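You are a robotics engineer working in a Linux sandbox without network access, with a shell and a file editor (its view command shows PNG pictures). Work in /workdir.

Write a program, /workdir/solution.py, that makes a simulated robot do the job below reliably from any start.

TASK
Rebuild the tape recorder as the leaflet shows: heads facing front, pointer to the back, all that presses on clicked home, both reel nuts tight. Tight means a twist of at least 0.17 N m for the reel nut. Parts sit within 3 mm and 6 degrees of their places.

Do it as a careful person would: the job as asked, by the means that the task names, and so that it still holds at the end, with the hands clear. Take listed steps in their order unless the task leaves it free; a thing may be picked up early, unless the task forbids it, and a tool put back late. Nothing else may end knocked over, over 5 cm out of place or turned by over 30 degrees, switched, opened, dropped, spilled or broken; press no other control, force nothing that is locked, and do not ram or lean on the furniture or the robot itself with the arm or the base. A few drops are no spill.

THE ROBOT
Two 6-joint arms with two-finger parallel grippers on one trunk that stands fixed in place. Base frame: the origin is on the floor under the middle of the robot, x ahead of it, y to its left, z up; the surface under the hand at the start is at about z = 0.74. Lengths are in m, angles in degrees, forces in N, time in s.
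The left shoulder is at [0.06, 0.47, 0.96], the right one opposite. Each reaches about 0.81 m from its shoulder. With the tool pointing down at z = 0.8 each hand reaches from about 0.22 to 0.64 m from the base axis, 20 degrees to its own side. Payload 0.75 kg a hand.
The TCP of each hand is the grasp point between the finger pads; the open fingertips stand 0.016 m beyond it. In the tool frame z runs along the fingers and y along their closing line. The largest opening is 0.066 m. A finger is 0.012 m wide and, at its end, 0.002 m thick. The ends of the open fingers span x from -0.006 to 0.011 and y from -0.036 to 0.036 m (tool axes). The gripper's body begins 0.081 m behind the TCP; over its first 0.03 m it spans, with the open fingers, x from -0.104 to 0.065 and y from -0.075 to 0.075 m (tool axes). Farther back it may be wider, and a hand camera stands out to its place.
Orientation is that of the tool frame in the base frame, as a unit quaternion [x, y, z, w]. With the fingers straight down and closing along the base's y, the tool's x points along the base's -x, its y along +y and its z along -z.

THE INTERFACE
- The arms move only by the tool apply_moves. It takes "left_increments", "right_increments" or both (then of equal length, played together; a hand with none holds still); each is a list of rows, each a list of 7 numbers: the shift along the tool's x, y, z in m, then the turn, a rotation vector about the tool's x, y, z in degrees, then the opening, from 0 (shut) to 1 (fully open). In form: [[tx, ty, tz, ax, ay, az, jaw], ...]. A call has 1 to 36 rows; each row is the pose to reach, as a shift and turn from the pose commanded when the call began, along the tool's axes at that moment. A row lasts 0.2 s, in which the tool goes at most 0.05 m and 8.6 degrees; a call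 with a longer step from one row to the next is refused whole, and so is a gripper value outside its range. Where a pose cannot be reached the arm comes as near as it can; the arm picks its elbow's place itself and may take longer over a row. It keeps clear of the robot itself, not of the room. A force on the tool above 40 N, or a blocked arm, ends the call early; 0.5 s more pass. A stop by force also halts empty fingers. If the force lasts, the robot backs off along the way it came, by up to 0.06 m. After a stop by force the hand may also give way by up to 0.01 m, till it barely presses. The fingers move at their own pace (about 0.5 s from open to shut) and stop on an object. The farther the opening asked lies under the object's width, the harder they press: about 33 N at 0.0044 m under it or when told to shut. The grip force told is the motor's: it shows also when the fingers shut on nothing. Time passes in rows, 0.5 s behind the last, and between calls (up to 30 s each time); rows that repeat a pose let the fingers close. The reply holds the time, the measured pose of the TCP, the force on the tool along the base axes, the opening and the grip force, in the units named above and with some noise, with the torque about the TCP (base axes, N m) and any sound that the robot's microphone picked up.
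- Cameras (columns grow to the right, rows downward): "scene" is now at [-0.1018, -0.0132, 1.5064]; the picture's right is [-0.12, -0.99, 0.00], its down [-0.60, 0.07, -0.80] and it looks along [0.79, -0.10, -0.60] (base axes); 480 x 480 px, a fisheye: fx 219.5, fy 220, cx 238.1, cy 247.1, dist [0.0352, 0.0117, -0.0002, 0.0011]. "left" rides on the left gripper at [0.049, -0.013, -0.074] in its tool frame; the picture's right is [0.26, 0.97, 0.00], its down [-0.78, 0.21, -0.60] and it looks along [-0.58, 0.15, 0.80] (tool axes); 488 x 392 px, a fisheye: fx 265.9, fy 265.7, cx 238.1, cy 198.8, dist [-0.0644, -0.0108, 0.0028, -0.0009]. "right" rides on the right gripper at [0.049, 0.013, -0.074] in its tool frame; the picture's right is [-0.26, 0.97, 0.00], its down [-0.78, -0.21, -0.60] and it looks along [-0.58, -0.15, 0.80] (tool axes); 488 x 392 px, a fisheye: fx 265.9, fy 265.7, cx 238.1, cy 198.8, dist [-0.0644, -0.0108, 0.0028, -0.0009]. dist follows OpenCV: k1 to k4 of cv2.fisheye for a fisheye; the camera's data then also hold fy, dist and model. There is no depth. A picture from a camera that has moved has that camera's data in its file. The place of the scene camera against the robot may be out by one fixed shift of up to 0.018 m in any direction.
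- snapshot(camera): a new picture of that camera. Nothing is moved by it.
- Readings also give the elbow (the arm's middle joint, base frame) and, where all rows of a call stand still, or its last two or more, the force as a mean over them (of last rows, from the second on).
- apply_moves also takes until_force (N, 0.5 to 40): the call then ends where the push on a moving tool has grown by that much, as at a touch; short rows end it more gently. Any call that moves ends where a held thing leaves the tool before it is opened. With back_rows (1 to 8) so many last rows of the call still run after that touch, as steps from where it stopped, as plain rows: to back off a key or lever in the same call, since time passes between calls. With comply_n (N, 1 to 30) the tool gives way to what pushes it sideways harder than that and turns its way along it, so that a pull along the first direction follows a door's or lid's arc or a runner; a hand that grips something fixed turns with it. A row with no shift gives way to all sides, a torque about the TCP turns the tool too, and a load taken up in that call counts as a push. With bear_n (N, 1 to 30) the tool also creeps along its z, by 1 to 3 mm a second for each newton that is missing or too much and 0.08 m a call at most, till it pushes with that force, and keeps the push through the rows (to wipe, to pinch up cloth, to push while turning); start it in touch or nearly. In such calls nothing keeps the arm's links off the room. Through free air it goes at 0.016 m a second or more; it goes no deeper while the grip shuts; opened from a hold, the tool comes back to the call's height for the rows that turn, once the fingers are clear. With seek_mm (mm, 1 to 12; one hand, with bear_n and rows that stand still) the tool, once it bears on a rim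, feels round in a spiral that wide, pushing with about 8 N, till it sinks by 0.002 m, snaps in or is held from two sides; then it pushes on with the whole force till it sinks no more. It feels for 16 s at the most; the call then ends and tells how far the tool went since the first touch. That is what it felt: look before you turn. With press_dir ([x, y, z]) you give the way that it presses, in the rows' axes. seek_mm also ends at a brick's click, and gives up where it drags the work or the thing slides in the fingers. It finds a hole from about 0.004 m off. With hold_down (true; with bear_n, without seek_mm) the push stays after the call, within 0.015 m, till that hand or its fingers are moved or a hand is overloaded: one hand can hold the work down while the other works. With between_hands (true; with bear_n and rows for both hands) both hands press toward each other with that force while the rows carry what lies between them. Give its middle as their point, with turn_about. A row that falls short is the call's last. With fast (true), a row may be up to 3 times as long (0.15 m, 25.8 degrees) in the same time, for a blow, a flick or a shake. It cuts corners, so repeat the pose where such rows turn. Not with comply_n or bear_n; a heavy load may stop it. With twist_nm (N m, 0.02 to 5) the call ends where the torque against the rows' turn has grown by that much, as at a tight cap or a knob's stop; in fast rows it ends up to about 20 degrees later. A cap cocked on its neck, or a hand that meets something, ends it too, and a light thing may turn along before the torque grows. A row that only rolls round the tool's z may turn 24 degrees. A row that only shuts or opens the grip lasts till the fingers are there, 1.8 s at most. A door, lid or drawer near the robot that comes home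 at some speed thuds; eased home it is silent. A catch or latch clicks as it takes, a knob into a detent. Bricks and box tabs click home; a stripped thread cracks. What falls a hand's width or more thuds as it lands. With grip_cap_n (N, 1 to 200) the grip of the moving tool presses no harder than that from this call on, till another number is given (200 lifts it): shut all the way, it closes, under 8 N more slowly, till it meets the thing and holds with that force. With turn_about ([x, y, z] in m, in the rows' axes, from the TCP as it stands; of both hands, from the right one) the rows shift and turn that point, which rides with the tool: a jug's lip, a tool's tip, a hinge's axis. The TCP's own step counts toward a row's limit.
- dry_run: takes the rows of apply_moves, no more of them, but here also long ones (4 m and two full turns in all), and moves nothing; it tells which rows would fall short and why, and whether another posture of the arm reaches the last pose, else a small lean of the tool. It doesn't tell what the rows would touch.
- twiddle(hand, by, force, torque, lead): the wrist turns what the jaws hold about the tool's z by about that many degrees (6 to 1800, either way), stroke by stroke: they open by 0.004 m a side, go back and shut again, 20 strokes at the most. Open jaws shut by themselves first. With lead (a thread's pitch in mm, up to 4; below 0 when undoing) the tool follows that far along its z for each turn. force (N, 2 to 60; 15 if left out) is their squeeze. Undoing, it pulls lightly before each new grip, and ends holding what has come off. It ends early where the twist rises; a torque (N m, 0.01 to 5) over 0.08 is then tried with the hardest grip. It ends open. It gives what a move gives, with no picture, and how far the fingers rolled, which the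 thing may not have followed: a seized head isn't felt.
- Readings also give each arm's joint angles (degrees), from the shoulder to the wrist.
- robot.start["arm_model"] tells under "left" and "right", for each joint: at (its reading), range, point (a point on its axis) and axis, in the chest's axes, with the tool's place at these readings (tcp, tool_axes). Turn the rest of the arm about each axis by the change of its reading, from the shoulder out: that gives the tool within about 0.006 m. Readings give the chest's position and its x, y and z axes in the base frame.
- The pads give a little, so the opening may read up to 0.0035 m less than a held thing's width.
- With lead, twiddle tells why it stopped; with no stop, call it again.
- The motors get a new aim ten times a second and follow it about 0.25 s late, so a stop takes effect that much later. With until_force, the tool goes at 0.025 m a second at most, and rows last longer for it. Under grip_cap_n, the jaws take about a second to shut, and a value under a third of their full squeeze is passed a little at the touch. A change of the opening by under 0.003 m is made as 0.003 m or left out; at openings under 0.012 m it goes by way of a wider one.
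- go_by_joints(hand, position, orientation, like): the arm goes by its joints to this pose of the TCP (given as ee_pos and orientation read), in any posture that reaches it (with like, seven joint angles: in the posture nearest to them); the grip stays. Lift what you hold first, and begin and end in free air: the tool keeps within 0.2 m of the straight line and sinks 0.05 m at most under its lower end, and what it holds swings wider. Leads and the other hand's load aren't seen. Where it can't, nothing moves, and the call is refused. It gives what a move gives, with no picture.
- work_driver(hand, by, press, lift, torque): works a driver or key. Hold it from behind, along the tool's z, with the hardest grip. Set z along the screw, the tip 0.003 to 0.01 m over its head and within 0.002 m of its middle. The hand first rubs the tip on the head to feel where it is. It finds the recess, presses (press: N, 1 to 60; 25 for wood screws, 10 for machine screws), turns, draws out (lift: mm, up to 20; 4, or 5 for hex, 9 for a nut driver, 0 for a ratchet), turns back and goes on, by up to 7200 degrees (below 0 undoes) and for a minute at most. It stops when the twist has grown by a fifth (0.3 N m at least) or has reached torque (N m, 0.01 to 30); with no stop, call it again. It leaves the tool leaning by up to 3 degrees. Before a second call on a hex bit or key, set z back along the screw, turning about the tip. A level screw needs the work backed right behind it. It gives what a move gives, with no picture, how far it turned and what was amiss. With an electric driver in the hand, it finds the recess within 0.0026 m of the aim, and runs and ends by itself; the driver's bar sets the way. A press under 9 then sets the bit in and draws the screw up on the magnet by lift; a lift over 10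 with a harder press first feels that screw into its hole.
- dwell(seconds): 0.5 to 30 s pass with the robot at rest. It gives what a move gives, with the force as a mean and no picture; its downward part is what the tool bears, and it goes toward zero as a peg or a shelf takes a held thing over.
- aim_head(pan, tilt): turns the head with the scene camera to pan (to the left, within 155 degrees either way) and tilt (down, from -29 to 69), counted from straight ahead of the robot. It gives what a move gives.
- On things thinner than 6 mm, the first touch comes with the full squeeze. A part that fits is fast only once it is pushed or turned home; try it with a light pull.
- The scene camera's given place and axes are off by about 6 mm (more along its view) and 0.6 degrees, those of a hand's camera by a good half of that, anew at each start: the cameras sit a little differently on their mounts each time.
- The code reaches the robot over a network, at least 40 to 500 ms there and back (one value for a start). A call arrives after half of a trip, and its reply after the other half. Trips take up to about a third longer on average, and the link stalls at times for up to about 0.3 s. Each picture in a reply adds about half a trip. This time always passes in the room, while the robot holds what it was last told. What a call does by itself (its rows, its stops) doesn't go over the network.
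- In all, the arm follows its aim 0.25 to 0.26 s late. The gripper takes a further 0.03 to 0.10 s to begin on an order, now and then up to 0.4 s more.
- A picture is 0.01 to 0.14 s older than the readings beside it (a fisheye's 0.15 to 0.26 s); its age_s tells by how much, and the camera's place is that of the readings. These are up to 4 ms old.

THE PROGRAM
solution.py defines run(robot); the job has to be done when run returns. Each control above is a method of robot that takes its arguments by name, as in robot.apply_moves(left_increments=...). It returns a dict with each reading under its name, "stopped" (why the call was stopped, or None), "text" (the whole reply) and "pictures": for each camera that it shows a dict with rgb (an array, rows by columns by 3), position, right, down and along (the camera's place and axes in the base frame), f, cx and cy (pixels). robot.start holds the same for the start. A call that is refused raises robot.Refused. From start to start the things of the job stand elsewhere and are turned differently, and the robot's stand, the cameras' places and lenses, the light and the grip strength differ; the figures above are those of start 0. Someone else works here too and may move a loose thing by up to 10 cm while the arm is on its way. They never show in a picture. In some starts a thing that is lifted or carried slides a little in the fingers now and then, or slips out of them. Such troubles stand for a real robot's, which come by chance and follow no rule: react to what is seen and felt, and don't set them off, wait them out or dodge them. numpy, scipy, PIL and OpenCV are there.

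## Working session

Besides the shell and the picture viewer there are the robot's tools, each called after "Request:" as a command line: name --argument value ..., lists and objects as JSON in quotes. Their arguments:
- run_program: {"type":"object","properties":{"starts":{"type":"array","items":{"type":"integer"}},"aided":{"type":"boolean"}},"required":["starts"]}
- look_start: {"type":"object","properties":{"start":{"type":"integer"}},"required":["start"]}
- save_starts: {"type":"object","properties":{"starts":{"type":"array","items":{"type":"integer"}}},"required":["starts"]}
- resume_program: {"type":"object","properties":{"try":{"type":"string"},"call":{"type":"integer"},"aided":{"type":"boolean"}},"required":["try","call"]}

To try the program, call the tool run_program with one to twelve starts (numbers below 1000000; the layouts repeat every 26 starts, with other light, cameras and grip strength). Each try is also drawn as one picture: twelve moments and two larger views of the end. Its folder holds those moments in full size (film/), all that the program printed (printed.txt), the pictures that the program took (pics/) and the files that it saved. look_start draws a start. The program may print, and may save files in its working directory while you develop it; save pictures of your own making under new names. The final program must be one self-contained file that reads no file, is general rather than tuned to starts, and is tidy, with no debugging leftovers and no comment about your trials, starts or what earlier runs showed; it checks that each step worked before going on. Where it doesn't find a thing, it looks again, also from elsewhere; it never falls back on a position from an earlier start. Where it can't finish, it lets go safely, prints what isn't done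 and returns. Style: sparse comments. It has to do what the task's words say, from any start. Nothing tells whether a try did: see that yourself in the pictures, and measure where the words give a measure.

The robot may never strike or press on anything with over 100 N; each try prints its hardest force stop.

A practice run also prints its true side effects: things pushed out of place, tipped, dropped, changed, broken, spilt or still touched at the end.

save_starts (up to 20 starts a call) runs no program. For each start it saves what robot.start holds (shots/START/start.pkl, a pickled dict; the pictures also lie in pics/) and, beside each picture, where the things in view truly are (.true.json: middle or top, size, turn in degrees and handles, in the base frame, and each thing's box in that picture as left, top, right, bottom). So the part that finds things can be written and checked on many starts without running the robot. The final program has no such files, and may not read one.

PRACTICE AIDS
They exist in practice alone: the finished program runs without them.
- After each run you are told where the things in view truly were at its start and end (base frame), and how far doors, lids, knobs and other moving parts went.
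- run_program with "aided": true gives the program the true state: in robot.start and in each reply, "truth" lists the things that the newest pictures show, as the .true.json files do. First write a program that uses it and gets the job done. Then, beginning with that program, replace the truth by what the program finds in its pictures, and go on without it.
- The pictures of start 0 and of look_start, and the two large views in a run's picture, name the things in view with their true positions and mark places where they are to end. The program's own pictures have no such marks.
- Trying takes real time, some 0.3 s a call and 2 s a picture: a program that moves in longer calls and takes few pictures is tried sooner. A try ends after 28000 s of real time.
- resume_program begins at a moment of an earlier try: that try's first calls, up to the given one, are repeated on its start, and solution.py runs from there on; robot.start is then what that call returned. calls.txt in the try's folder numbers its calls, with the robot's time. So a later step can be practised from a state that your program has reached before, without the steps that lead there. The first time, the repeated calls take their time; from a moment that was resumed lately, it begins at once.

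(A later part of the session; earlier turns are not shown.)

```bash
cd /workdir && cat src/arm.py src/locate.py src/geom.py exp/full.py src/dev.py src/devwork.py src/devtools.py
```

```text
# ---------------------------------------------------------------- arms

UPPER_ARM, ELBOW_KINK, FOREARM, HAND = np.hypot(0.3, 0.06), np.arctan2(0.06, 0.3), 0.3, 0.1997
STIFFNESS = np.array([60, 170, 230, 25, 50, 20.0])
JOINT_LOW = np.array([-170, -95, 23, -168, 14, -170]) * DEG
JOINT_HIGH = np.array([170, 68.5, 160, 168, 120, 170]) * DEG


def about_z(a):
    return np.array([[np.cos(a), -np.sin(a), 0], [np.sin(a), np.cos(a), 0], [0, 0, 1]])


def about_y(a):
    return np.array([[np.cos(a), 0, np.sin(a)], [0, 1, 0], [-np.sin(a), 0, np.cos(a)]])


def slopes_of(function, x):
    """How the pose function(x) is nudged by each entry of x."""
    T = function(x)
    return np.stack([gap(T, function(x + 1e-5 * e)) for e in np.eye(len(x))], 1) * 1e5


class Arm:
    """One arm: its readings, its calibration against the bench and the slack of its joints."""

    def __init__(self, robot, name, bench):
        self.robot, self.name, self.side = robot, name, 1 if name == 'left' else -1
        self.shoulder = np.array(robot.start['arm_model'][name]['point'][1]) + robot.start['chest position']
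        self.base = inv(bench)
        # Six joint offsets, then a nudge of the whole arm about its shoulder.
        self.errors = np.zeros(12)
        self.doubt = np.diag(np.r_[np.array([1.5, 1.5, 1.5, 4, 4, 4]) * DEG, np.array([20, 20, 8]) * MM,
                                   np.array([0.3, 0.3, 1.5]) * DEG] ** 2)
        self.drift = np.zeros(6)
        self.jaw, self.width, self.clicked, self.parked = 1.0, 0.0, False, False
        self.read(robot.start)
        self.forget_aim(0.4)
        self.told_mount = inv(self.chain(self.q)) @ View(robot.start['pictures'][name]).T
        self.mount = self.told_mount.copy()

    def chain(self, q, links=False):
        """The tool in the base frame, as the motors tell it."""
        swing = about_z(-self.side * q[0])
        elbow = self.shoulder + swing @ about_y(q[1] + ELBOW_KINK)[:, 2] * UPPER_ARM
        fore = swing @ about_y(q[1] + q[2])
        wrist = elbow + fore[:, 2] * FOREARM
        R = fore @ about_z(-self.side * q[3]) @ about_y(q[4]) @ about_z(-self.side * q[5])
        return (elbow, wrist) if links else pose(wrist + R[:, 2] * HAND, R)

    def stand(self, errors):
        return self.base @ nudged(pose(self.shoulder), errors[6:]) @ pose(-self.shoulder)

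    def place(self, q, errors=None):
        """The tool on the bench at joint readings q."""
        errors = self.errors if errors is None else errors
        return self.stand(errors) @ self.chain(q + errors[:6])

    @property
    def tool(self):
        return nudged(self.place(self.q), self.drift)

    @property
    def gaze(self):
        """The way from the camera to the fingertips, in the tool's axes."""
        return unit(PAD - self.mount[:3, 3])

    def joints(self, tools):
        """Joint readings that put the tool at these poses; nan where they are out of reach."""
        return wrap(self.unchain(inv(self.stand(self.errors)) @ np.asarray(tools)) - self.errors[:6])

    def unchain(self, T):
        R = T[..., :3, :3]
        d = T[..., :3, 3] - R[..., 2] * HAND - self.shoulder
        heading, flat = np.arctan2(d[..., 1], d[..., 0]), np.hypot(d[..., 0], d[..., 1])
        c = ((d * d).sum(-1) - UPPER_ARM ** 2 - FOREARM ** 2) / (2 * UPPER_ARM * FOREARM)
        bend = np.arccos(np.where(np.abs(c) < 1, c, np.nan))
        lift = np.arctan2(flat, d[..., 2]) - np.arctan2(FOREARM * np.sin(bend), UPPER_ARM + FOREARM * np.cos(bend))
        ch, sh, cp, sp = np.cos(heading), np.sin(heading), np.cos(lift + bend), np.sin(lift + bend)
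        M = np.stack([np.stack([ch * cp, sh * cp, -sp], -1), np.stack([-sh, ch, 0 * ch], -1),
                      np.stack([ch * sp, sh * sp, cp], -1)], -2) @ R
        return np.stack([-self.side * heading, lift - ELBOW_KINK, bend + ELBOW_KINK,
                      -self.side * np.arctan2(M[..., 1, 2], M[..., 0, 2]), np.arccos(np.clip(M[..., 2, 2], -1, 1)),
                      -self.side * np.arctan2(M[..., 2, 1], -M[..., 2, 0])], -1)

    def reaches(self, tools, beyond=0.0):
        q = self.joints(tools)
        return ((q > JOINT_LOW - beyond * np.array([0.4, 1, 1, 0.6, 0.8, 0.4])) & (q < JOINT_HIGH + beyond * 0.15)).all(-1)

    def match(self, q, T):
        """Sharpen the rounded joint readings q with the finer tool reading T."""
        J = slopes_of(self.chain, q) * np.repeat([1 / 0.05 / MM, 1 / 0.04 / DEG], 3)[:, None]
        miss = gap(self.chain(q), T) * np.repeat([1 / 0.05 / MM, 1 / 0.04 / DEG], 3)
        return q + np.linalg.solve(J.T @ J + np.eye(6) / (0.3 * DEG) ** 2, J.T @ miss)

    def read(self, reply):
        n = self.name
        T = pose(reply[n + '_ee_pos'], Rotation.from_quat(reply[n + '_orientation']).as_matrix())
        self.q = self.match(np.array(reply[n + '_joint angles'])[[0, 1, 3, 4, 5, 6]] * DEG, T)
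        self.opening, self.squeeze = reply[n + '_opening'], reply[n + '_gripper_force']
        self.force = self.base[:3, :3] @ reply.get(n + '_mean force', reply[n + '_wrist_force'])
        self.torque = self.base[:3, :3] @ reply[n + '_torque']
        self.reply = reply
        self.listen(reply)

    def listen(self, reply):
        self.clicked |= 'snap' in str(reply.get('heard'))

    def sag(self, q):
        """What the command must add to joint angles q to hold the arm's weight."""
        out = about_z(-self.side * q[0])[:, 0]
        upper, fore, hand = np.diff([self.shoulder, *self.chain(q, True), self.chain(q)[:3, 3]], axis=0) @ out
        return np.array([0, -3.1 * (upper + fore + 0.45 * hand), -1.75 * (fore + 0.45 * hand), 0, -0.8 * hand, 0]) * DEG

    def command(self, q, lead=0, push=np.zeros(3)):
        """The pose to command so that the joints slide to q the way of `lead` and the tool pushes with a force."""
        sag = self.sag(q)
        slack = np.array([0.25, 0.2 - 0.35 * sag[1] / DEG, 0.4, 0.12, 0.08, 0.28]) * DEG
        give = slopes_of(self.chain, q)[:3].T @ (push @ self.base[:3, :3]) / STIFFNESS if push.any() else 0
        return self.chain(q + sag + lead * slack + give)

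    def forget_aim(self, doubt=0.5):
        """The commanded pose isn't told: guess it from the pose."""
        self.aim, self.aim_doubt = self.command(self.q), np.full(6, (doubt * DEG) ** 2)

    def send(self, aims, jaws, **options):
        """Command these tool poses (base frame); steps that are too long are divided."""
        path, last = [], self.aim
        for T, jaw in zip(aims, jaws):
            d = gap(last, T)
            n = int(max(np.linalg.norm(d[:3]) / 0.047, np.linalg.norm(d[3:]) / (8.2 * DEG))) + 1
            path += [(nudged(last, d * (i + 1) / n), jaw) for i in range(n)]
            last = T
        for i in range(0, len(path), 36):
            steps = [(inv(self.aim) @ T, jaw) for T, jaw in path[i:i + 36]]
            rows = [[*S[:3, 3], *(turn_vector(S[:3, :3]) / DEG), jaw] for S, jaw in steps]
            try:
                self.read(self.robot.apply_moves(**{self.name + '_increments': np.round(rows, 6).tolist()}, **options))
            except self.robot.Refused as refusal:
                raise Trouble('a move was refused (%s)' % refusal)
            self.aim, self.jaw = path[i:i + 36][-1]
            cut = self.reply['stopped'] or 'out of reach' in self.reply['text']
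            if cut:
                self.forget_aim()
            if self.opening < 0.7 * self.width:
                self.width = 0.0
                raise Slip('the part slipped out of the fingers')
            if cut:
                return False
        return True

    def grip(self, opening, **options):
        if opening:
            self.width = 0.0
        self.send([self.aim], [min(opening / JAW, 1.0)], **options)

    def follow(self, path, jaw=None, rest=1, free=True, push=np.zeros(3), **options):
        """Go through these joint readings, leading each joint by its slack."""
        if np.isnan(path).any():
            raise Trouble('the %s hand cannot reach its goal' % self.name)
        aims, mark, lead = [], self.q.copy(), np.zeros(6)
        for q in path:
            moves = np.abs(q - mark) > 0.08 * DEG
            lead, mark = np.where(moves, np.sign(q - mark), lead), np.where(moves, q, mark)
            aims.append(self.command(q, lead, push))
        aims += aims[-1:] * rest
        before = self.q
        done = self.send(aims, [self.jaw if jaw is None else jaw] * len(aims), **options)
        if done and free:
            miss = path[-1] - self.q
            self.aim_doubt += (0.03 * DEG + 0.004 * np.abs(self.q - before).max()) ** 2
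            gain = np.where((lead != 0) | (np.abs(miss) > 0.3 * DEG), self.aim_doubt / (self.aim_doubt + (0.18 * DEG) ** 2), 0)
            self.aim_doubt = self.aim_doubt * (1 - gain) + (gain * np.maximum(np.abs(miss) - 0.35 * DEG, 0) / 2) ** 2
            self.aim = nudged(self.aim, -slopes_of(self.chain, self.q) @ (gain * miss))
        return done

    def line(self, T, step=0.025):
        """Joint readings along the straight way to T, slowing down toward its end."""
        start = self.tool
        d = gap(start, T)
        n = int(max(np.linalg.norm(d[:3]) / step, np.linalg.norm(d[3:]) / (7 * DEG))) + 1
        parts = np.arange(1, n + 1) / n
        if np.linalg.norm(d[:3]) / n > 0.008:
            parts = np.r_[parts[:-1], 1 - 0.3 / n, 1]
        return self.through([nudged(start, d * p) for p in parts])

    def through(self, tools):
        """Joint readings for tool poses near the place of the last picture."""
        return self.joints([nudged(T, -self.drift) for T in tools])

    def go(self, T, step=0.025, **options):
        return self.follow(self.line(T, step), **options)

    def miss(self, T):
        return np.linalg.norm(T[:3, 3] - self.tool[:3, 3])

    def settle(self, T, tolerance, tries=4, **options):
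        for _ in range(tries):
            if self.miss(T) < tolerance:
                break
            self.go(T, **options)

    def picture(self):
        reply = self.robot.snapshot(camera=self.name)
        self.listen(reply)
        view = View(reply['pictures'][self.name])
        self.q = self.match(self.q, view.T @ inv(self.told_mount))
        return self.placed(view)

    def placed(self, view):
        view.T = self.tool @ self.mount
        view.riders = [(solids, inv(self.mount) @ T) for solids, T in fingers(self.opening)]
        return view

    def find_mount(self, view):
        """The camera sits a little differently each time: find its place from the fingers' outline."""
        view.T = self.mount
        for reach, widths in ((30, (18, 12)), (20, (10, 7)), (12, (6, 4)), (6, (3, 2)), (4, (1.5, 1))):
            edges = Edges(view, fingers(self.opening), [], reach)
            d, _ = best_nudge([edges], view.T[:3, 3], spring(3, 0.25), -gap(view.T, self.told_mount), widths)
            view.T = nudged(view.T, -d)
        self.mount = view.T

    def expected(self):
        """The camera's pose by the joints, its slopes by the calibration and how sure it is."""
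        def camera(errors):
            return self.place(self.q, errors) @ self.mount
        J = slopes_of(camera, self.errors)
        return camera(self.errors), J, J @ self.doubt @ J.T + np.linalg.inv(spring(0.9, 0.22))

    def learn(self, camera, gained):
        """Take in a camera pose fitted under the expected one; `gained` is the picture's share of the stiffness."""
        guess, J, spread = self.expected()
        gain = self.doubt @ J.T @ np.linalg.inv(spread)
        self.errors = self.errors + gain @ gap(guess, camera)
        self.doubt = self.doubt - gain @ (spread - np.linalg.inv(np.linalg.inv(spread) + gained)) @ gain.T
        self.doubt += np.diag(np.r_[np.full(6, 0.01 * DEG), np.full(3, 0.05 * MM), np.zeros(3)] ** 2)
        self.drift = gap(self.place(self.q), camera @ inv(self.mount))


class Trouble(Exception):
    """A step did not work as planned."""


class Slip(Trouble):
    """The fingers have lost their part."""


# ---------------------------------------------------------------- finding the bench

def mat_colour(rgb):
    """From 0 to 1: how much a colour is that of the teal mat."""
    r, g, b = np.moveaxis(rgb + 12, -1, 0)
    return np.clip((np.minimum(g, b * 1.12) / r - 1.12) / 0.2, 0, 1)


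def mat_samples(eye, hiders=()):
    """Points in and round the mat, with +1 where the eye should see the mat and -1 where not."""
    x, y = np.meshgrid(np.arange(-0.25, 0.2, 0.012), np.arange(-0.45, 0.45, 0.012))
    points = np.c_[x.ravel(), y.ravel(), np.zeros(x.size)]
    rays = unit(points - eye)
    on_mat = cast(eye, rays, [(BENCH, np.eye(4))])[2] == TEAL
    free = cast(eye, rays, list(hiders))[3] < 0
    return points[free], np.where(on_mat, 1.0, -1.0)[free]


def mat_agreement(view, teal, points, signs, cameras):
    scores = []
    for T in cameras:
        uv = view.project(points, T)
        seen = view.inside(uv)
        u, v = uv[seen].round().astype(int).T
        scores.append(teal[v, u] @ signs[seen])
    return np.array(scores)


def find_bench(view):
    """The bench frame in the base frame, roughly, from the scene camera."""
    teal = cv2.GaussianBlur(mat_colour(view.image), (0, 0), 1.5) - 0.3
    best = np.array([0.5, 0.0, 0.0])
    for span, n in (((0.2, 0.3, 0.0), (11, 15, 1)), ((0.04, 0.04, 0.3), (5, 5, 9)), ((0.02, 0.02, 0.06), (7, 7, 7))):
        grid = np.stack(np.meshgrid(*[np.linspace(-s, s, k) for s, k in zip(span, n)]), -1).reshape(-1, 3) + best
        frames = [pose([x, y, 0.751], about_z(a)) for x, y, a in np.vstack([best, grid])]
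        points, signs = mat_samples((inv(frames[0]) @ view.T)[:3, 3])
        best = grid[mat_agreement(view, teal, points, signs, [inv(F) @ view.T for F in frames[1:]]).argmax()]
    return pose([*best[:2], 0.751], about_z(best[2]))


def rough_camera(view):
    """Turn a camera that is several degrees off until the mat lies where it should."""
    h, w = view.image.shape[:2]
    uv = np.stack(np.meshgrid(np.arange(0, w, 4), np.arange(0, h, 4)), -1)
    free = cast(view.T[:3, 3], view.rays(uv.reshape(-1, 2)), view.carried())[3].reshape(uv.shape[:2]) < 0
    teal = cv2.GaussianBlur(mat_colour(view.image) - 0.4, (0, 0), 2) * cv2.resize(free.astype(np.float32), (w, h))
    points, signs = mat_samples(view.T[:3, 3])
    for span in (7.5, 2.5):
        steps = np.linspace(-span, span, 7) * DEG
        turns = np.stack(np.meshgrid(steps, steps, steps), -1).reshape(-1, 3)
        cameras = [nudged(view.T, np.r_[0, 0, 0, t]) for t in turns]
        view.T = cameras[mat_agreement(view, teal, points, signs, cameras).argmax()]


def fit_camera(view, guess, spread, known, others, reach):
    """Move the camera until the bench and the known parts lie on the picture. Gives the stiffness and the support."""
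    stiffness = np.linalg.inv(spread)
    while True:
        edges = Edges(view, [(BENCH, np.eye(4))] + known, others + view.carried(), reach)
        d, H = best_nudge([edges], view.T[:3, 3], stiffness, -gap(view.T, guess), reach * np.array([0.5, 0.35, 0.25]))
        edges.offset = edges.offset - (edges.slopes(view.T[:3, 3]) @ d)[:, None]
        view.T = nudged(view.T, -d)
        if reach <= 4:
            return H - stiffness, edges.support() / max(edges.weight.sum(), 20)
        reach = max(4, int(reach * 0.55))


def locate(arm, view, landmarks=(), others=()):
    """Fix the camera's place from the picture and let the arm learn from it."""
    guess, _, spread = arm.expected()
    unsure = np.sqrt(np.trace(spread[3:, 3:])) * view.f[0]
    before = view.T
    for wide in (unsure > 8, True):
        view.T = before
        if wide:
            rough_camera(view)
        reach = 24 if wide else int(np.clip(3 * unsure, 7, 24))
        gained, support = fit_camera(view, guess, spread, [] if wide else list(landmarks), list(others), reach)
        if support > 0.5:
            arm.learn(view.T, gained)
            return support
    view.T = before
    return 0.0
from collections import Counter
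from contextlib import suppress

import cv2
import numpy as np
from scipy import ndimage, optimize
from scipy.spatial.transform import Rotation

MM = 1e-3
DEG = np.pi / 180
X, Y, Z = np.eye(3)


# ---------------------------------------------------------------- poses

def unit(v):
    return v / np.maximum(np.linalg.norm(v, axis=-1, keepdims=True), 1e-12)


def wrap(a):
    return (a + np.pi) % (2 * np.pi) - np.pi


def turn(v):
    return cv2.Rodrigues(np.asarray(v, float))[0]


def turn_vector(R):
    return Rotation.from_matrix(R).as_rotvec()


def pose(p=(0, 0, 0), R=None):
    T = np.eye(4)
    T[:3, 3] = p
    if R is not None:
        T[:3, :3] = R
    return T


def inv(T):
    return pose(-T[:3, :3].T @ T[:3, 3], T[:3, :3].T)


def apply(T, p):
    return np.asarray(p) @ T[:3, :3].T + T[:3, 3]


def shifted(T, d):
    return pose(T[:3, 3] + d, T[:3, :3])


def nudged(T, d):
    """T shifted by d[:3] and turned about its own origin by d[3:], both in the outer axes."""
    return pose(T[:3, 3] + d[:3], turn(d[3:]) @ T[:3, :3])


def gap(A, B):
    """The nudge that takes A to B."""
    return np.r_[B[:3, 3] - A[:3, 3], turn_vector(B[:3, :3] @ A[:3, :3].T)]


def angle(a, b):
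    return np.arccos(np.clip(unit(a) @ unit(b), -1, 1))


def run(robot):
    global CELL
    CELL = cell = Fitter(robot)
    cell.survey()
    print('loose', len(cell.loose))
    for step in STEPS:
        try:
            cell.do_step(*step)
        except Lost as e:
            print('LOST', e); print('LOST', e, file=_sys.__stdout__)
            cell.recover()
    cell.clear_off()
    DEV.keep(cell)
    print('END', cell.wanted, 't', cell.arms[0].reply['t'])


# ---- development logging wrapper ----
import pickle as _pickle, time as _time, traceback as _tb, sys as _sys


class _TimeUp(Exception): pass


class _Logged:
    def __init__(self, robot):
        self._r = robot
        self.start = robot.start
        self.Refused = robot.Refused
        self._f = open('log.pkl', 'wb')
        self.n = 0
        self.truth = robot.start.get('truth')
        self.note('start', {}, robot.start)

    def note(self, name, kw, res):
        _pickle.dump((self.n, name, kw, res), self._f)
        self._f.flush()

    def keep(self, cell):
        st = {k: v for k, v in vars(cell).items() if k not in ('arms', 'loose', 'fitted', 'backdrop', 'hold')}
        st['arms'] = [{k: v for k, v in vars(a).items() if k != 'robot'} for a in cell.arms]
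        st['parts'] = [[vars(p) for p in l] for l in (cell.loose, cell.fitted)]
        st['leaflet'] = cell.backdrop[0][1]
        _pickle.dump(st, open('keep_%d.pkl' % self.n, 'wb'))

    def back(self, path):
        st = _pickle.load(open(path, 'rb'))
        def make(cls, d):
            o = cls.__new__(cls); vars(o).update(d); return o
        arms = [make(Arm, dict(d, robot=self)) for d in st.pop('arms')]
        loose, fitted = [[make(Part, d) for d in l] for l in st.pop('parts')]
        return make(Fitter, dict(st, arms=arms, loose=loose, fitted=fitted, hold=None, backdrop=[(LEAFLET, st['leaflet'])]))

    def __getattr__(self, name):
        def call(**kw):
            try:
                res = getattr(self._r, name)(**kw)
            except self.Refused as e:
                self.note('refused ' + name, kw, str(e))
                raise
            self.n += 1
            if isinstance(res, dict) and res.get('truth'): self.truth = res['truth']
            self.note(name, kw, res)
            if res.get('t', 0) > globals().get('T_LIMIT', 3000): raise _TimeUp()
            return res
        return call


_run = run


def run(robot):
    global DEV
    DEV = _Logged(robot)
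    out, _sys.stdout = _sys.stdout, open('out.txt', 'w', buffering=1)
    t0, c0 = _time.time(), _time.process_time()
    try:
        _run(DEV)
    except Exception:
        _tb.print_exc(file=_sys.stdout)
        print(_tb.format_exc()[-600:], file=out)
    _sys.stdout = out
    import resource
    print('real %.0f cpu %.0f calls %d rss %d' % (_time.time() - t0, _time.process_time() - c0, DEV.n, resource.getrusage(resource.RUSAGE_SELF).ru_maxrss / 1024))

NAMES = {'black head': 'erase', 'red head': 'record', 'blue head': 'play', 'cover': 'cover', 'pinch roller': 'pinch', 'guide roller': 'guide',
         'cap': 'cap', 'knob': 'knob', 'platform': 'platform', 'red reel': 'red tape', 'silver reel': 'silver', 'nut': 'nut'}

def start_number():
    import os
    return int(os.getcwd().split('start')[-1])

def mode():
    return start_number() // 26

def true_origin():
    import os, pickle
    if not hasattr(true_origin, 'O'):
        b = -CELL.arms[0].base[:3, :3].T @ CELL.arms[0].base[:3, 3]
        b = inv(CELL.arms[0].stand(CELL.arms[0].errors))[:3, 3] / 2 + inv(CELL.arms[1].stand(CELL.arms[1].errors))[:3, 3] / 2
        return np.array([0.4765 if b[0] < .5 else 0.5265, round(b[1] / .025) * .025, 0.7513])

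def tell(arm, label=''):
    r = arm.reply
    tail = r['text'].split('head pan, tilt')[1].split('\n', 1)[1:]
    tail = ' '.join(tail).replace('\n', ' / ')
    print(DEV.n, 't%.0f' % r['t'], arm.name[0], label, 'F', arm.force.round(), 'open %.1f' % (arm.opening / MM), tail and '| ' + tail)

def tell_part(label, kind, T):
    P = POINTS[kind]
    c = apply(T, (P.min(0) + P.max(0)) / 2)
    line = '      %s %s at %s yaw %.0f tilt %.0f' % (label, kind, c / MM, np.arctan2(T[1, 0], T[0, 0]) / DEG, angle(T[:3, 2], Z) / DEG)
    things = [t for t in DEV.truth or [] if NAMES[kind] in t['name']]
    if things:
        t = min(things, key=lambda t: np.linalg.norm(np.array(t['centre']) - true_origin() - c))
        line += ' TRUE off %s yaw %.0f tilt %.0f' % ((np.array(t['centre']) - true_origin() - c) / MM, wrap((t['yaw'] + 90) * DEG) / DEG, t['tilt'])
    print(line)

def tell_refit(hold, fits):
    R = hold.arm.tool[:3, :3]
    def local(T):
        M = pose(MIDDLES[hold.part.kind]); d = gap(hold.T @ M, T @ M); return np.r_[d[:3] @ R, d[3:] @ R] / U6
    print('      refit', ' / '.join('%.2f %s' % (s, local(T)) for s, T in fits))

def tell_stock(cell, kept, found):
    for p in cell.loose:
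        if p not in kept: print('      gone', p.kind, p.middle / MM)
    for p in found: tell_part('found %.0f lead %.0f' % (p.evidence, p.lead), p.kind, p.T)

def noted_view(cell, arm, view, before, hold):
    print(DEV.n, 'look', arm.name[0], 'sup %.2f' % view.support, 'corr', gap(before, view.T) / U6)
    DEV.note('view', {'label': hold.part.kind if hold else ''}, dict(T=view.T, tool=arm.tool, mount=arm.mount, q=arm.q, opening=arm.opening, support=view.support,
             held=hold and (hold.part.kind, hold.T), parts=[(p.kind, p.T) for p in cell.loose + cell.fitted], leaflet=cell.backdrop[0][1]))


def after_mount(cell, arm, part):
    if DEV.truth and part.kind in HEADS + ('knob',):
        arm = [a for a in cell.arms if not a.parked][0]
        cell.look(arm); tell_part('after', part.kind, part.T)
    tell(arm, 'MOUNTED %s clicked %s' % (part.kind, arm.clicked))

np.set_printoptions(precision=1, suppress=True, linewidth=220)
U6 = np.repeat([MM, DEG], 3)

def describe(T):
    z = T[:3, 2]
    return '%s hd %d lean %+d' % ((apply(T, PAD) / MM).round().astype(int), np.arctan2(-T[0, 1], T[1, 1]) / DEG, np.arccos(np.clip(-z[2], -1, 1)) / DEG * (1 if T[2, 0] < 0 else -1))
```

```bash
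cd /workdir && cat src/detect.py | head -300
```

```text
# ---------------------------------------------------------------- finding the parts

def tones(rgb):
    r, g, b = np.moveaxis(np.log(rgb + 10), -1, 0)
    return np.stack([(r + g + b) / 3, r - g, b - (r + g) / 2], -1).astype(np.float32)


# A coat is a paint on a level, a sloping or an upright face.
TONES = (tones(PAINTS[:, None, :3]) - np.outer([0, 0.35, 0.68], X)).reshape(-1, 3).astype(np.float32)
SPREADS = (PAINTS[:, None, [3, 4, 4]] + np.outer([0, 0.4, 1], [0.06, 0.07, 0.04])).reshape(-1, 3).astype(np.float32)
GROUND = (3 * TEAL, 3 * STONE, 3 * CREAM)
STRANGE = 0.5


def coats(eye, rays, placed):
    depth, steep, paint, owner = (a.reshape(rays.shape[:2]) for a in cast(eye, rays.reshape(-1, 3), placed))
    return depth, 3 * paint + np.digitize(steep, (0.2, 0.65)), owner


def surprise(miss, spread):
    return np.minimum(0.5 * ((miss / spread) ** 2).sum(-1) + np.log(spread).sum(-1), STRANGE)


def smooth_ground(tone, inside):
    """The tone of a plain surface without what lies on it."""
    small, inside = tone[::3, ::3], inside[::3, ::3]
    guess = np.median(small[inside], 0) + 0 * small
    for width, spread in ((16, (0.3, 0.07, 0.07)), (8, (0.22, 0.06, 0.05)), (4, (0.15, 0.05, 0.04)), (3, (0.1, 0.04, 0.03))):
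        w = (inside * np.exp(-(((small - guess) / spread) ** 2).sum(-1) ** 2 / 8)).astype(np.float32)
        total = cv2.GaussianBlur(w, (0, 0), width)[..., None]
        guess = (cv2.GaussianBlur(small * w[..., None], (0, 0), width) + 0.02 * guess) / (total + 0.02)
    return cv2.resize(guess.astype(np.float32), None, fx=3, fy=3)[:tone.shape[0], :tone.shape[1]]


def square(n):
    return np.ones((n, n), np.uint8)


class Sight:
    """A located view, compared pixel by pixel with the bare bench."""

    def __init__(self, view, others):
        self.view, self.eye = view, view.T[:3, 3]
        h, w = view.image.shape[:2]
        uv = np.stack(np.meshgrid(np.arange(w), np.arange(h)), -1)
        rays = view.rays(uv).astype(np.float32)
        depth, coat, owner = coats(self.eye, rays, [(BENCH, np.eye(4))] + others + view.carried())
        self.depth, self.drop = depth.astype(np.float32), (depth * rays[..., 2]).astype(np.float16)
        self.known = cv2.erode(((owner == 0) & view.inside(uv, 4)).astype(np.uint8), square(5)) > 0
        self.tone = tones(view.image)
        self.glare = np.clip((view.image.max(-1, keepdims=True) - 232) / 16, 0, 1).astype(np.float16)
        plain = self.known & np.isin(coat, GROUND)
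        self.tone -= np.median((self.tone - TONES[coat])[plain], 0) if plain.any() else 0
        mean, spread = TONES[coat], SPREADS[coat]
        grain = ndimage.gaussian_gradient_magnitude(self.tone[..., 0], 0.8)
        rough = np.zeros((h, w), np.float32)
        for k in GROUND:
            inside = self.known & (coat == k)
            if inside[::3, ::3].sum() > 30:
                mean[inside], spread[inside] = smooth_ground(self.tone, inside)[inside], (0.08, 0.035, 0.03)
                core = cv2.erode(inside.astype(np.uint8), square(9)) > 0
                rough[core] = np.clip(grain[core] / (0.008 + 1.2 * np.median(grain[inside])) - 1.5, 0, 4)
        share = cv2.GaussianBlur(plain[::3, ::3].astype(np.float32), (0, 0), 4) + 0.01
        light = cv2.GaussianBlur((plain * (mean - TONES[coat])[..., 0])[::3, ::3], (0, 0), 4) / share
        light = 0.8 * cv2.resize(light, None, fx=3, fy=3)[:h, :w]
        self.tone[..., 0] -= light
        mean[..., 0] -= light * plain
        rim = cv2.dilate((coat // 3 == WOOD).astype(np.uint8), square(7)) | cv2.morphologyEx(
            (coat == 3 * TEAL).astype(np.uint8), cv2.MORPH_GRADIENT, square(5)) & cv2.dilate((coat == 3 * STONE).astype(np.uint8), square(5))
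        spread = cv2.dilate(spread, square(3))
        miss = np.minimum(self.tone - cv2.erode(mean, square(5)), 0) + np.maximum(self.tone - cv2.dilate(mean, square(5)), 0)
        miss[..., 0] *= np.where(miss[..., 0] < 0, np.clip(spread[..., 0] / 0.3, 0.55, 1), 1)
        self.bare = np.minimum(surprise(miss, spread) + rough, STRANGE)
        self.bare[rim > 0] = np.minimum(self.bare, surprise(self.tone - TONES[3 * WOOD + 1], SPREADS[3 * WOOD + 1]))[rim > 0]
        self.odd = self.known & (np.isin(coat, GROUND) | (coat // 3 == WHITE)) & (self.bare > np.where(plain, -4, -1))

    def window(self, p, radius):
        """The rows and columns round a point."""
        u, v = self.view.project(p)
        r = 1.15 * radius / np.linalg.norm(p - self.eye) * self.view.f[0] + 1
        return np.s_[max(0, int(v - r)):max(0, int(v + r + 2)), max(0, int(u - r)):max(0, int(u + r + 2))]

    def rays(self, window):
        rows, columns = (np.arange(n)[s] for n, s in zip(self.depth.shape, window))
        return self.view.rays(np.stack(np.meshgrid(columns, rows), -1))

    def coat(self, kind, T, window, hidden=True):
        """The coat that a part would show at each pixel, below 0 where none."""
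        depth, coat, _ = coats(self.eye, self.rays(window), [(SHAPES[kind], T)])
        return np.where(depth < self.depth[window] + 0.002, coat, -1) if hidden else coat

    def gain(self, coat, window, light=0.0, trust=1.0):
        """How much better than the bare bench these coats explain each pixel."""
        miss = (self.tone[window] - TONES[coat] - X * light) * (1 - self.glare[window] * np.float32([0.3, 0.7, 0.7]))
        g = self.bare[window] - surprise(miss, SPREADS[coat] * [trust, 1, 1])
        return np.where(self.known[window] & (coat >= 0), np.maximum(g, -5), 0).astype(np.float32)

    def worth(self, kind, T):
        """The evidence for a part, summed over its square millimetres."""
        middle = apply(T, MIDDLES[kind])
        window = self.window(middle, RADII[kind])
        coat = self.coat(kind, T, window)
        if not (coat >= 0).any():
            return 0.0
        light = np.clip(np.median((self.tone[window] - TONES[coat])[coat >= 0, 0]), -0.45, 0.45)
        return self.gain(coat, window, light, 0.8).sum() * self.pixel(middle) ** 2

    def pixel(self, p):
        return np.linalg.norm(p - self.eye) / self.view.f[0] / MM

    def shows(self, p, radius=0.008):
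        """The share of the surroundings of a point that is in plain sight."""
        if not self.view.inside(self.view.project(p), 6):
            return 0.0
        window = self.window(p, radius)
        return float((self.known[window] & (self.depth[window] > np.linalg.norm(p - self.eye) - 0.03)).mean())

    def explain(self, kind, T):
        """Leave out the pixels of a part that has been found."""
        if self.view.inside(self.view.project(apply(T, MIDDLES[kind])), -60):
            window = self.window(apply(T, MIDDLES[kind]), RADII[kind] + 0.008)
            if self.odd[window].size:
                shown = (coats(self.eye, self.rays(window), [(BULKS[kind], T)])[2] >= 0).astype(np.uint8)
                self.known[window] &= shown == 0
                self.odd[window] &= cv2.dilate(shown, square(9)) == 0

    def seeds(self):
        """The middles and areas (mm2) of the patches that nothing explains."""
        odd = self.odd.astype(np.uint8)
        odd = cv2.morphologyEx(cv2.morphologyEx(odd, cv2.MORPH_CLOSE, square(5)), cv2.MORPH_OPEN, square(5))
        _, labels, stats, middles = cv2.connectedComponentsWithStats(odd)
        found = []
        for k in range(1, len(stats)):
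            ray = self.view.rays(middles[k])
            level = self.eye[2] + float(np.median(self.drop[(labels == k) & (self.depth < 2)]))
            p = self.eye + ray * (level + 0.006 - self.eye[2]) / ray[2]
            found.append((p, stats[k, 4] * self.pixel(p) ** 2))
        return found


FLOOR = Relief([(BENCH, np.eye(4))])
PLAUSIBLE, CLEAR_LEAD = 450, 200
# A large shape finds more to agree with by chance.
HANDICAPS = {kind: 0.8 * max((r / MM) ** 2 - 200, 0) for kind, r in RADII.items()}
SYMMETRIC = ('pinch roller', 'guide roller')
SPINS = {'knob': (12, 360), 'cover': (12, 180), **dict.fromkeys(HEADS, (12, 360)), **dict.fromkeys(REELS, (4, 120))}


def floor_near(p, radius):
    """The heights of the bench round a point."""
    return FLOOR.height(p + np.vstack([ring(0, 0, r, 0, 12) for r in (0, radius / 2, radius)]), 0)


def outward(p):
    """The heading down from the mat's edge that is nearest to a point, and the distance to that edge."""
    d = np.array([MAT[0] - p[0] / MM, p[0] / MM - MAT[1], MAT[2] - p[1] / MM, p[1] / MM - MAT[3]])
    return (np.pi, 0, -np.pi / 2, np.pi / 2)[d.argmax()], d.max() * MM


def rests(kind, p, level):
    """The ways in which a part may rest near p, each with the play of its tilt in degrees."""
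    n, span = SPINS.get(kind, (1, 0))
    spins = [about_z(span * DEG * i / n) for i in range(n)]
    heading, distance = outward(p)
    # A roller looks alike from both ends; one that has toppled off the mat points away from it.
    headings = [about_z(heading + a * DEG) for a in (range(-75, 90, 30) if kind in SYMMETRIC else range(0, 360, 30))]
    if 0 < level < 20:
        return [(R, 5 if kind in HEADS else 0.5) for R in spins] if kind in HEADS + REELS else []
    if kind in HEADS:
        sides = [turn(X * a * np.pi / 2) for a in (1, -1, 2)] + [about_y(a * np.pi / 2) for a in (1, -1)]
        return [(H @ R, 1) for H in headings for R in sides]
    found = [(R, 0.5) for R in spins]
    if kind in ('cap', 'knob', 'nut', 'platform'):
        found.append((about_y(np.pi), 0.5))
    if RADII[kind] < 0.02:
        found += [(H @ about_y(np.pi / 2), 3) for H in headings]
    if level < 0 and distance < RADII[kind] + 0.005:
        tilts = (28, 40) if RADII[kind] < 0.02 else (14, 22) if kind == 'platform' else (8, 15)
        found += [(turn(about_z(heading)[:, 1] * a * DEG) @ R, 8) for a in tilts for R in spins[::2]]
    return found


def resting(kind, R, level, eye, ray):
    """The pose on a level that has the part's middle on the ray."""
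    low = 0 if kind in HEADS and 0 < level < 20 else (POINTS[kind] @ R[2]).min()
    if kind == 'knob' and abs(R[2, 2]) < 0.1:
        low += 0.0031
    middle = R @ MIDDLES[kind]
    return pose(eye + ray * (level * MM - low + middle[2] - eye[2]) / ray[2] - middle, R)


def guesses(sight, seed, kind):
    """For each level and way of resting, the best pose of a part near the seed, with its worth and its play."""
    ray, found = unit(seed - sight.eye), {}
    for level in (TABLE, 0, RACK, DECK):
        p = sight.eye + ray * (level * MM + 0.006 - sight.eye[2]) / ray[2]
        if np.abs(floor_near(p, 0.016) / MM - level).min() > 1 or not sight.shows(p):
            continue
        inner, outer = sight.window(p, RADII[kind] + 0.002), sight.window(p, 1.7 * RADII[kind] + 0.004)
        if sight.odd[outer].sum() * sight.pixel(p) ** 2 < 0.15 * (RADII[kind] / MM) ** 2:
            continue
        corner = np.array([outer[1].start - inner[1].start, outer[0].start - inner[0].start])
        gains = {}
        for way, (R, play) in enumerate(rests(kind, seed, level)):
            coat, total = sight.coat(kind, resting(kind, R, level, sight.eye, ray), inner, False), 0
            for k in np.unique(coat[coat >= 0]):
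                if k not in gains:
                    gains[k] = sight.gain(k, outer)
                total = total + cv2.matchTemplate(gains[k], (coat == k).astype(np.float32), cv2.TM_CCORR)
            if gains and np.ndim(total):
                _, worth, _, shift = cv2.minMaxLoc(total)
                T = resting(kind, R, level, sight.eye, sight.view.rays(sight.view.project(p) + corner + shift))
                if np.abs(floor_near(apply(T, MIDDLES[kind]), 0.006 + (play > 4) * RADII[kind]) / MM - level).min() < 1:
                    found[level, way] = worth * sight.pixel(p) ** 2 - HANDICAPS[kind], T, play
    return found


def fit_part(views, kind, T, stiffness, others, reach=7, keen=False, home=None):
    """The pose that lays a part's edges on the pictures, and those edges."""
    centred = pose(MIDDLES[kind])
    home, T = (T if home is None else home) @ centred, T @ centred
    while True:
        edges = [Edges(v, [(SHAPES[kind], T @ inv(centred))], others + v.carried(), reach, 2.0, keen) for v in views]
        d, _ = best_nudge(edges, T[:3, 3], stiffness, gap(T, home), reach * np.array([0.5, 0.35, 0.25]))
        for e in edges:
            e.offset = e.offset - (e.slopes(T[:3, 3]) @ d)[:, None]
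        T = nudged(T, d)
        if reach <= 3:
            return T @ inv(centred), edges
        reach = max(3, int(reach * 0.65))


DRAWS = np.random.default_rng(0).normal(size=(4000, 6)) * np.linspace(0, 3, 4000)[:, None]


def pointer_turn(view, T):
    """How far the knob's pointer is seen turned from where the pose T has it; zero if it isn't seen."""
    turns = np.linspace(-24, 24, 97) * DEG
    a, aside, across, along = np.meshgrid(turns, np.linspace(-2.5, 2.5, 41), [-1.35, -0.45, 0.45, 1.35],
                                          np.linspace(-3.8, 3.8, 16), indexing='ij')
    flat = 6 + (along + 1j * (aside + across)) * np.exp(1j * a)
    uv = view.project(apply(T, np.stack([flat.real, flat.imag, 17.4 + 0 * a], -1) * MM))
    light = np.log(view.sample(uv.reshape(len(turns), -1, 2)).mean(-1) + 10).reshape(a.shape)
    ridge = (light.mean(-1) @ [-0.5, 0.5, 0.5, -0.5]).max(1)
    if ridge.max() < 0.22 or unit(view.T[:3, 3] - T[:3, 3]) @ T[:3, 2] < 0.4:
        return 0.0
    return np.average(turns, weights=np.maximum(ridge - 0.9 * ridge.max(), 0))


def track(view, kind, T, stiffness, others):
    """The pose of a part that is thought to be near T, and the share of its edges that the view bears out."""
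    middle, reach = pose(MIDDLES[kind]), 22
    edges = Edges(view, [(SHAPES[kind], T)], others + view.carried(), reach, 2.0, True)
    if edges.weight.sum() < 5:
        return T, 0.0
    nudges = DRAWS @ np.linalg.cholesky(np.linalg.inv(stiffness)).T
    near = np.pad(ndimage.grey_dilation(edges.strength, structure=[[-0.75, -0.2, 0, -0.2, -0.75]]), ((0, 0), (1, 1)))
    moved = np.clip(nudges @ edges.slopes((T @ middle)[:3, 3]).T + reach + 1.5, 0, 2 * reach + 2).astype(int)
    shares = near[np.arange(len(near)), moved] @ edges.weight / edges.weight.sum()
    unlikely = 0.06 * np.log1p((DRAWS ** 2).sum(1) / 6)
    fits = []
    for _ in range(3):
        k = (shares - unlikely).argmax()
        shares[np.abs(moved - moved[k]).mean(1) < 2] = 0
        guess = nudged(T @ middle, nudges[k]) @ inv(middle)
        found, (e,) = fit_part([view], kind, guess, stiffness, others, 4, True, T)
        d = gap(T @ middle, found @ middle)
        share = e.support() / max(e.weight.sum(), 8)
        fits.append((share - 0.06 * np.log1p(d @ stiffness @ d / 6), found, share))
    _, found, share = max(fits, key=lambda f: f[0])
    return found @ pose(R=about_z(pointer_turn(view, found) if kind == 'knob' else 0)), share


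def wrong_end(sight, T):
    """Whether the sight shows a cap's hole at its closed end, or none at its open end."""
    below = (sight.eye - T[:3, 3]) @ T[:3, 2] < 0
    end = shifted(T, 0 if below else 2 * MIDDLES['cap'][2] * T[:3, 2])
    if abs(unit(sight.eye - end[:3, 3]) @ T[:3, 2]) < 0.55 or sight.pixel(end[:3, 3]) > 0.9 or sight.shows(end[:3, 3], 0.004) < 0.9:
        return False
    rings = apply(end, np.stack([ring(0, 0, r, 0, 12) for r in (0.8, 2, 4.3, 5.2)]) * MM)
    light = np.log(sight.view.sample(sight.view.project(rings)).mean(-1) + 10)
    return below != (np.median(light[2:].max(0) - light[:2].min(0)) > 0.08)


def weigh(sights, kind, T, play):
    """Fit a guess to all the sights; gives its evidence and its pose."""
    stiffness = spring((3, 3, 0.2 + 0.2 * play), (play, play, 10))
    views, guess, bench = [s.view for s in sights], T, [(BENCH, np.eye(4))]
    if RADII[kind] > 0.04:
        T, _ = fit_part(views, kind, T, stiffness / 4, bench, 18)
    T, edges = fit_part(views, kind, fit_part(views, kind, T, stiffness, bench)[0], stiffness, bench, 4, True, T)
    lines = [(e.support(0.8) - 0.3 * e.weight.sum()) * 3 * s.pixel(T[:3, 3]) for e, s in zip(edges, sights)]
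    evidence = np.mean([s.worth(kind, T) for s in sights]) + 35 * np.mean(lines) - HANDICAPS[kind]
    # Shadows and stains have no sharp outline.
    share = sum(e.support(0.8) for e in edges) / (sum(e.weight.sum() for e in edges) + 1e-9)
    credit = np.clip((share - 0.22) / 0.1, 0, 1) * 0.8 ** (kind == 'cap' and sum(wrong_end(s, T) for s in sights))
    middle, R = apply(T, MIDDLES[kind]), T[:3, :3]
    skin = (POINTS[kind] - MIDDLES[kind]) * np.linspace([0, 0, 1], 1, 12)[:, None]
```

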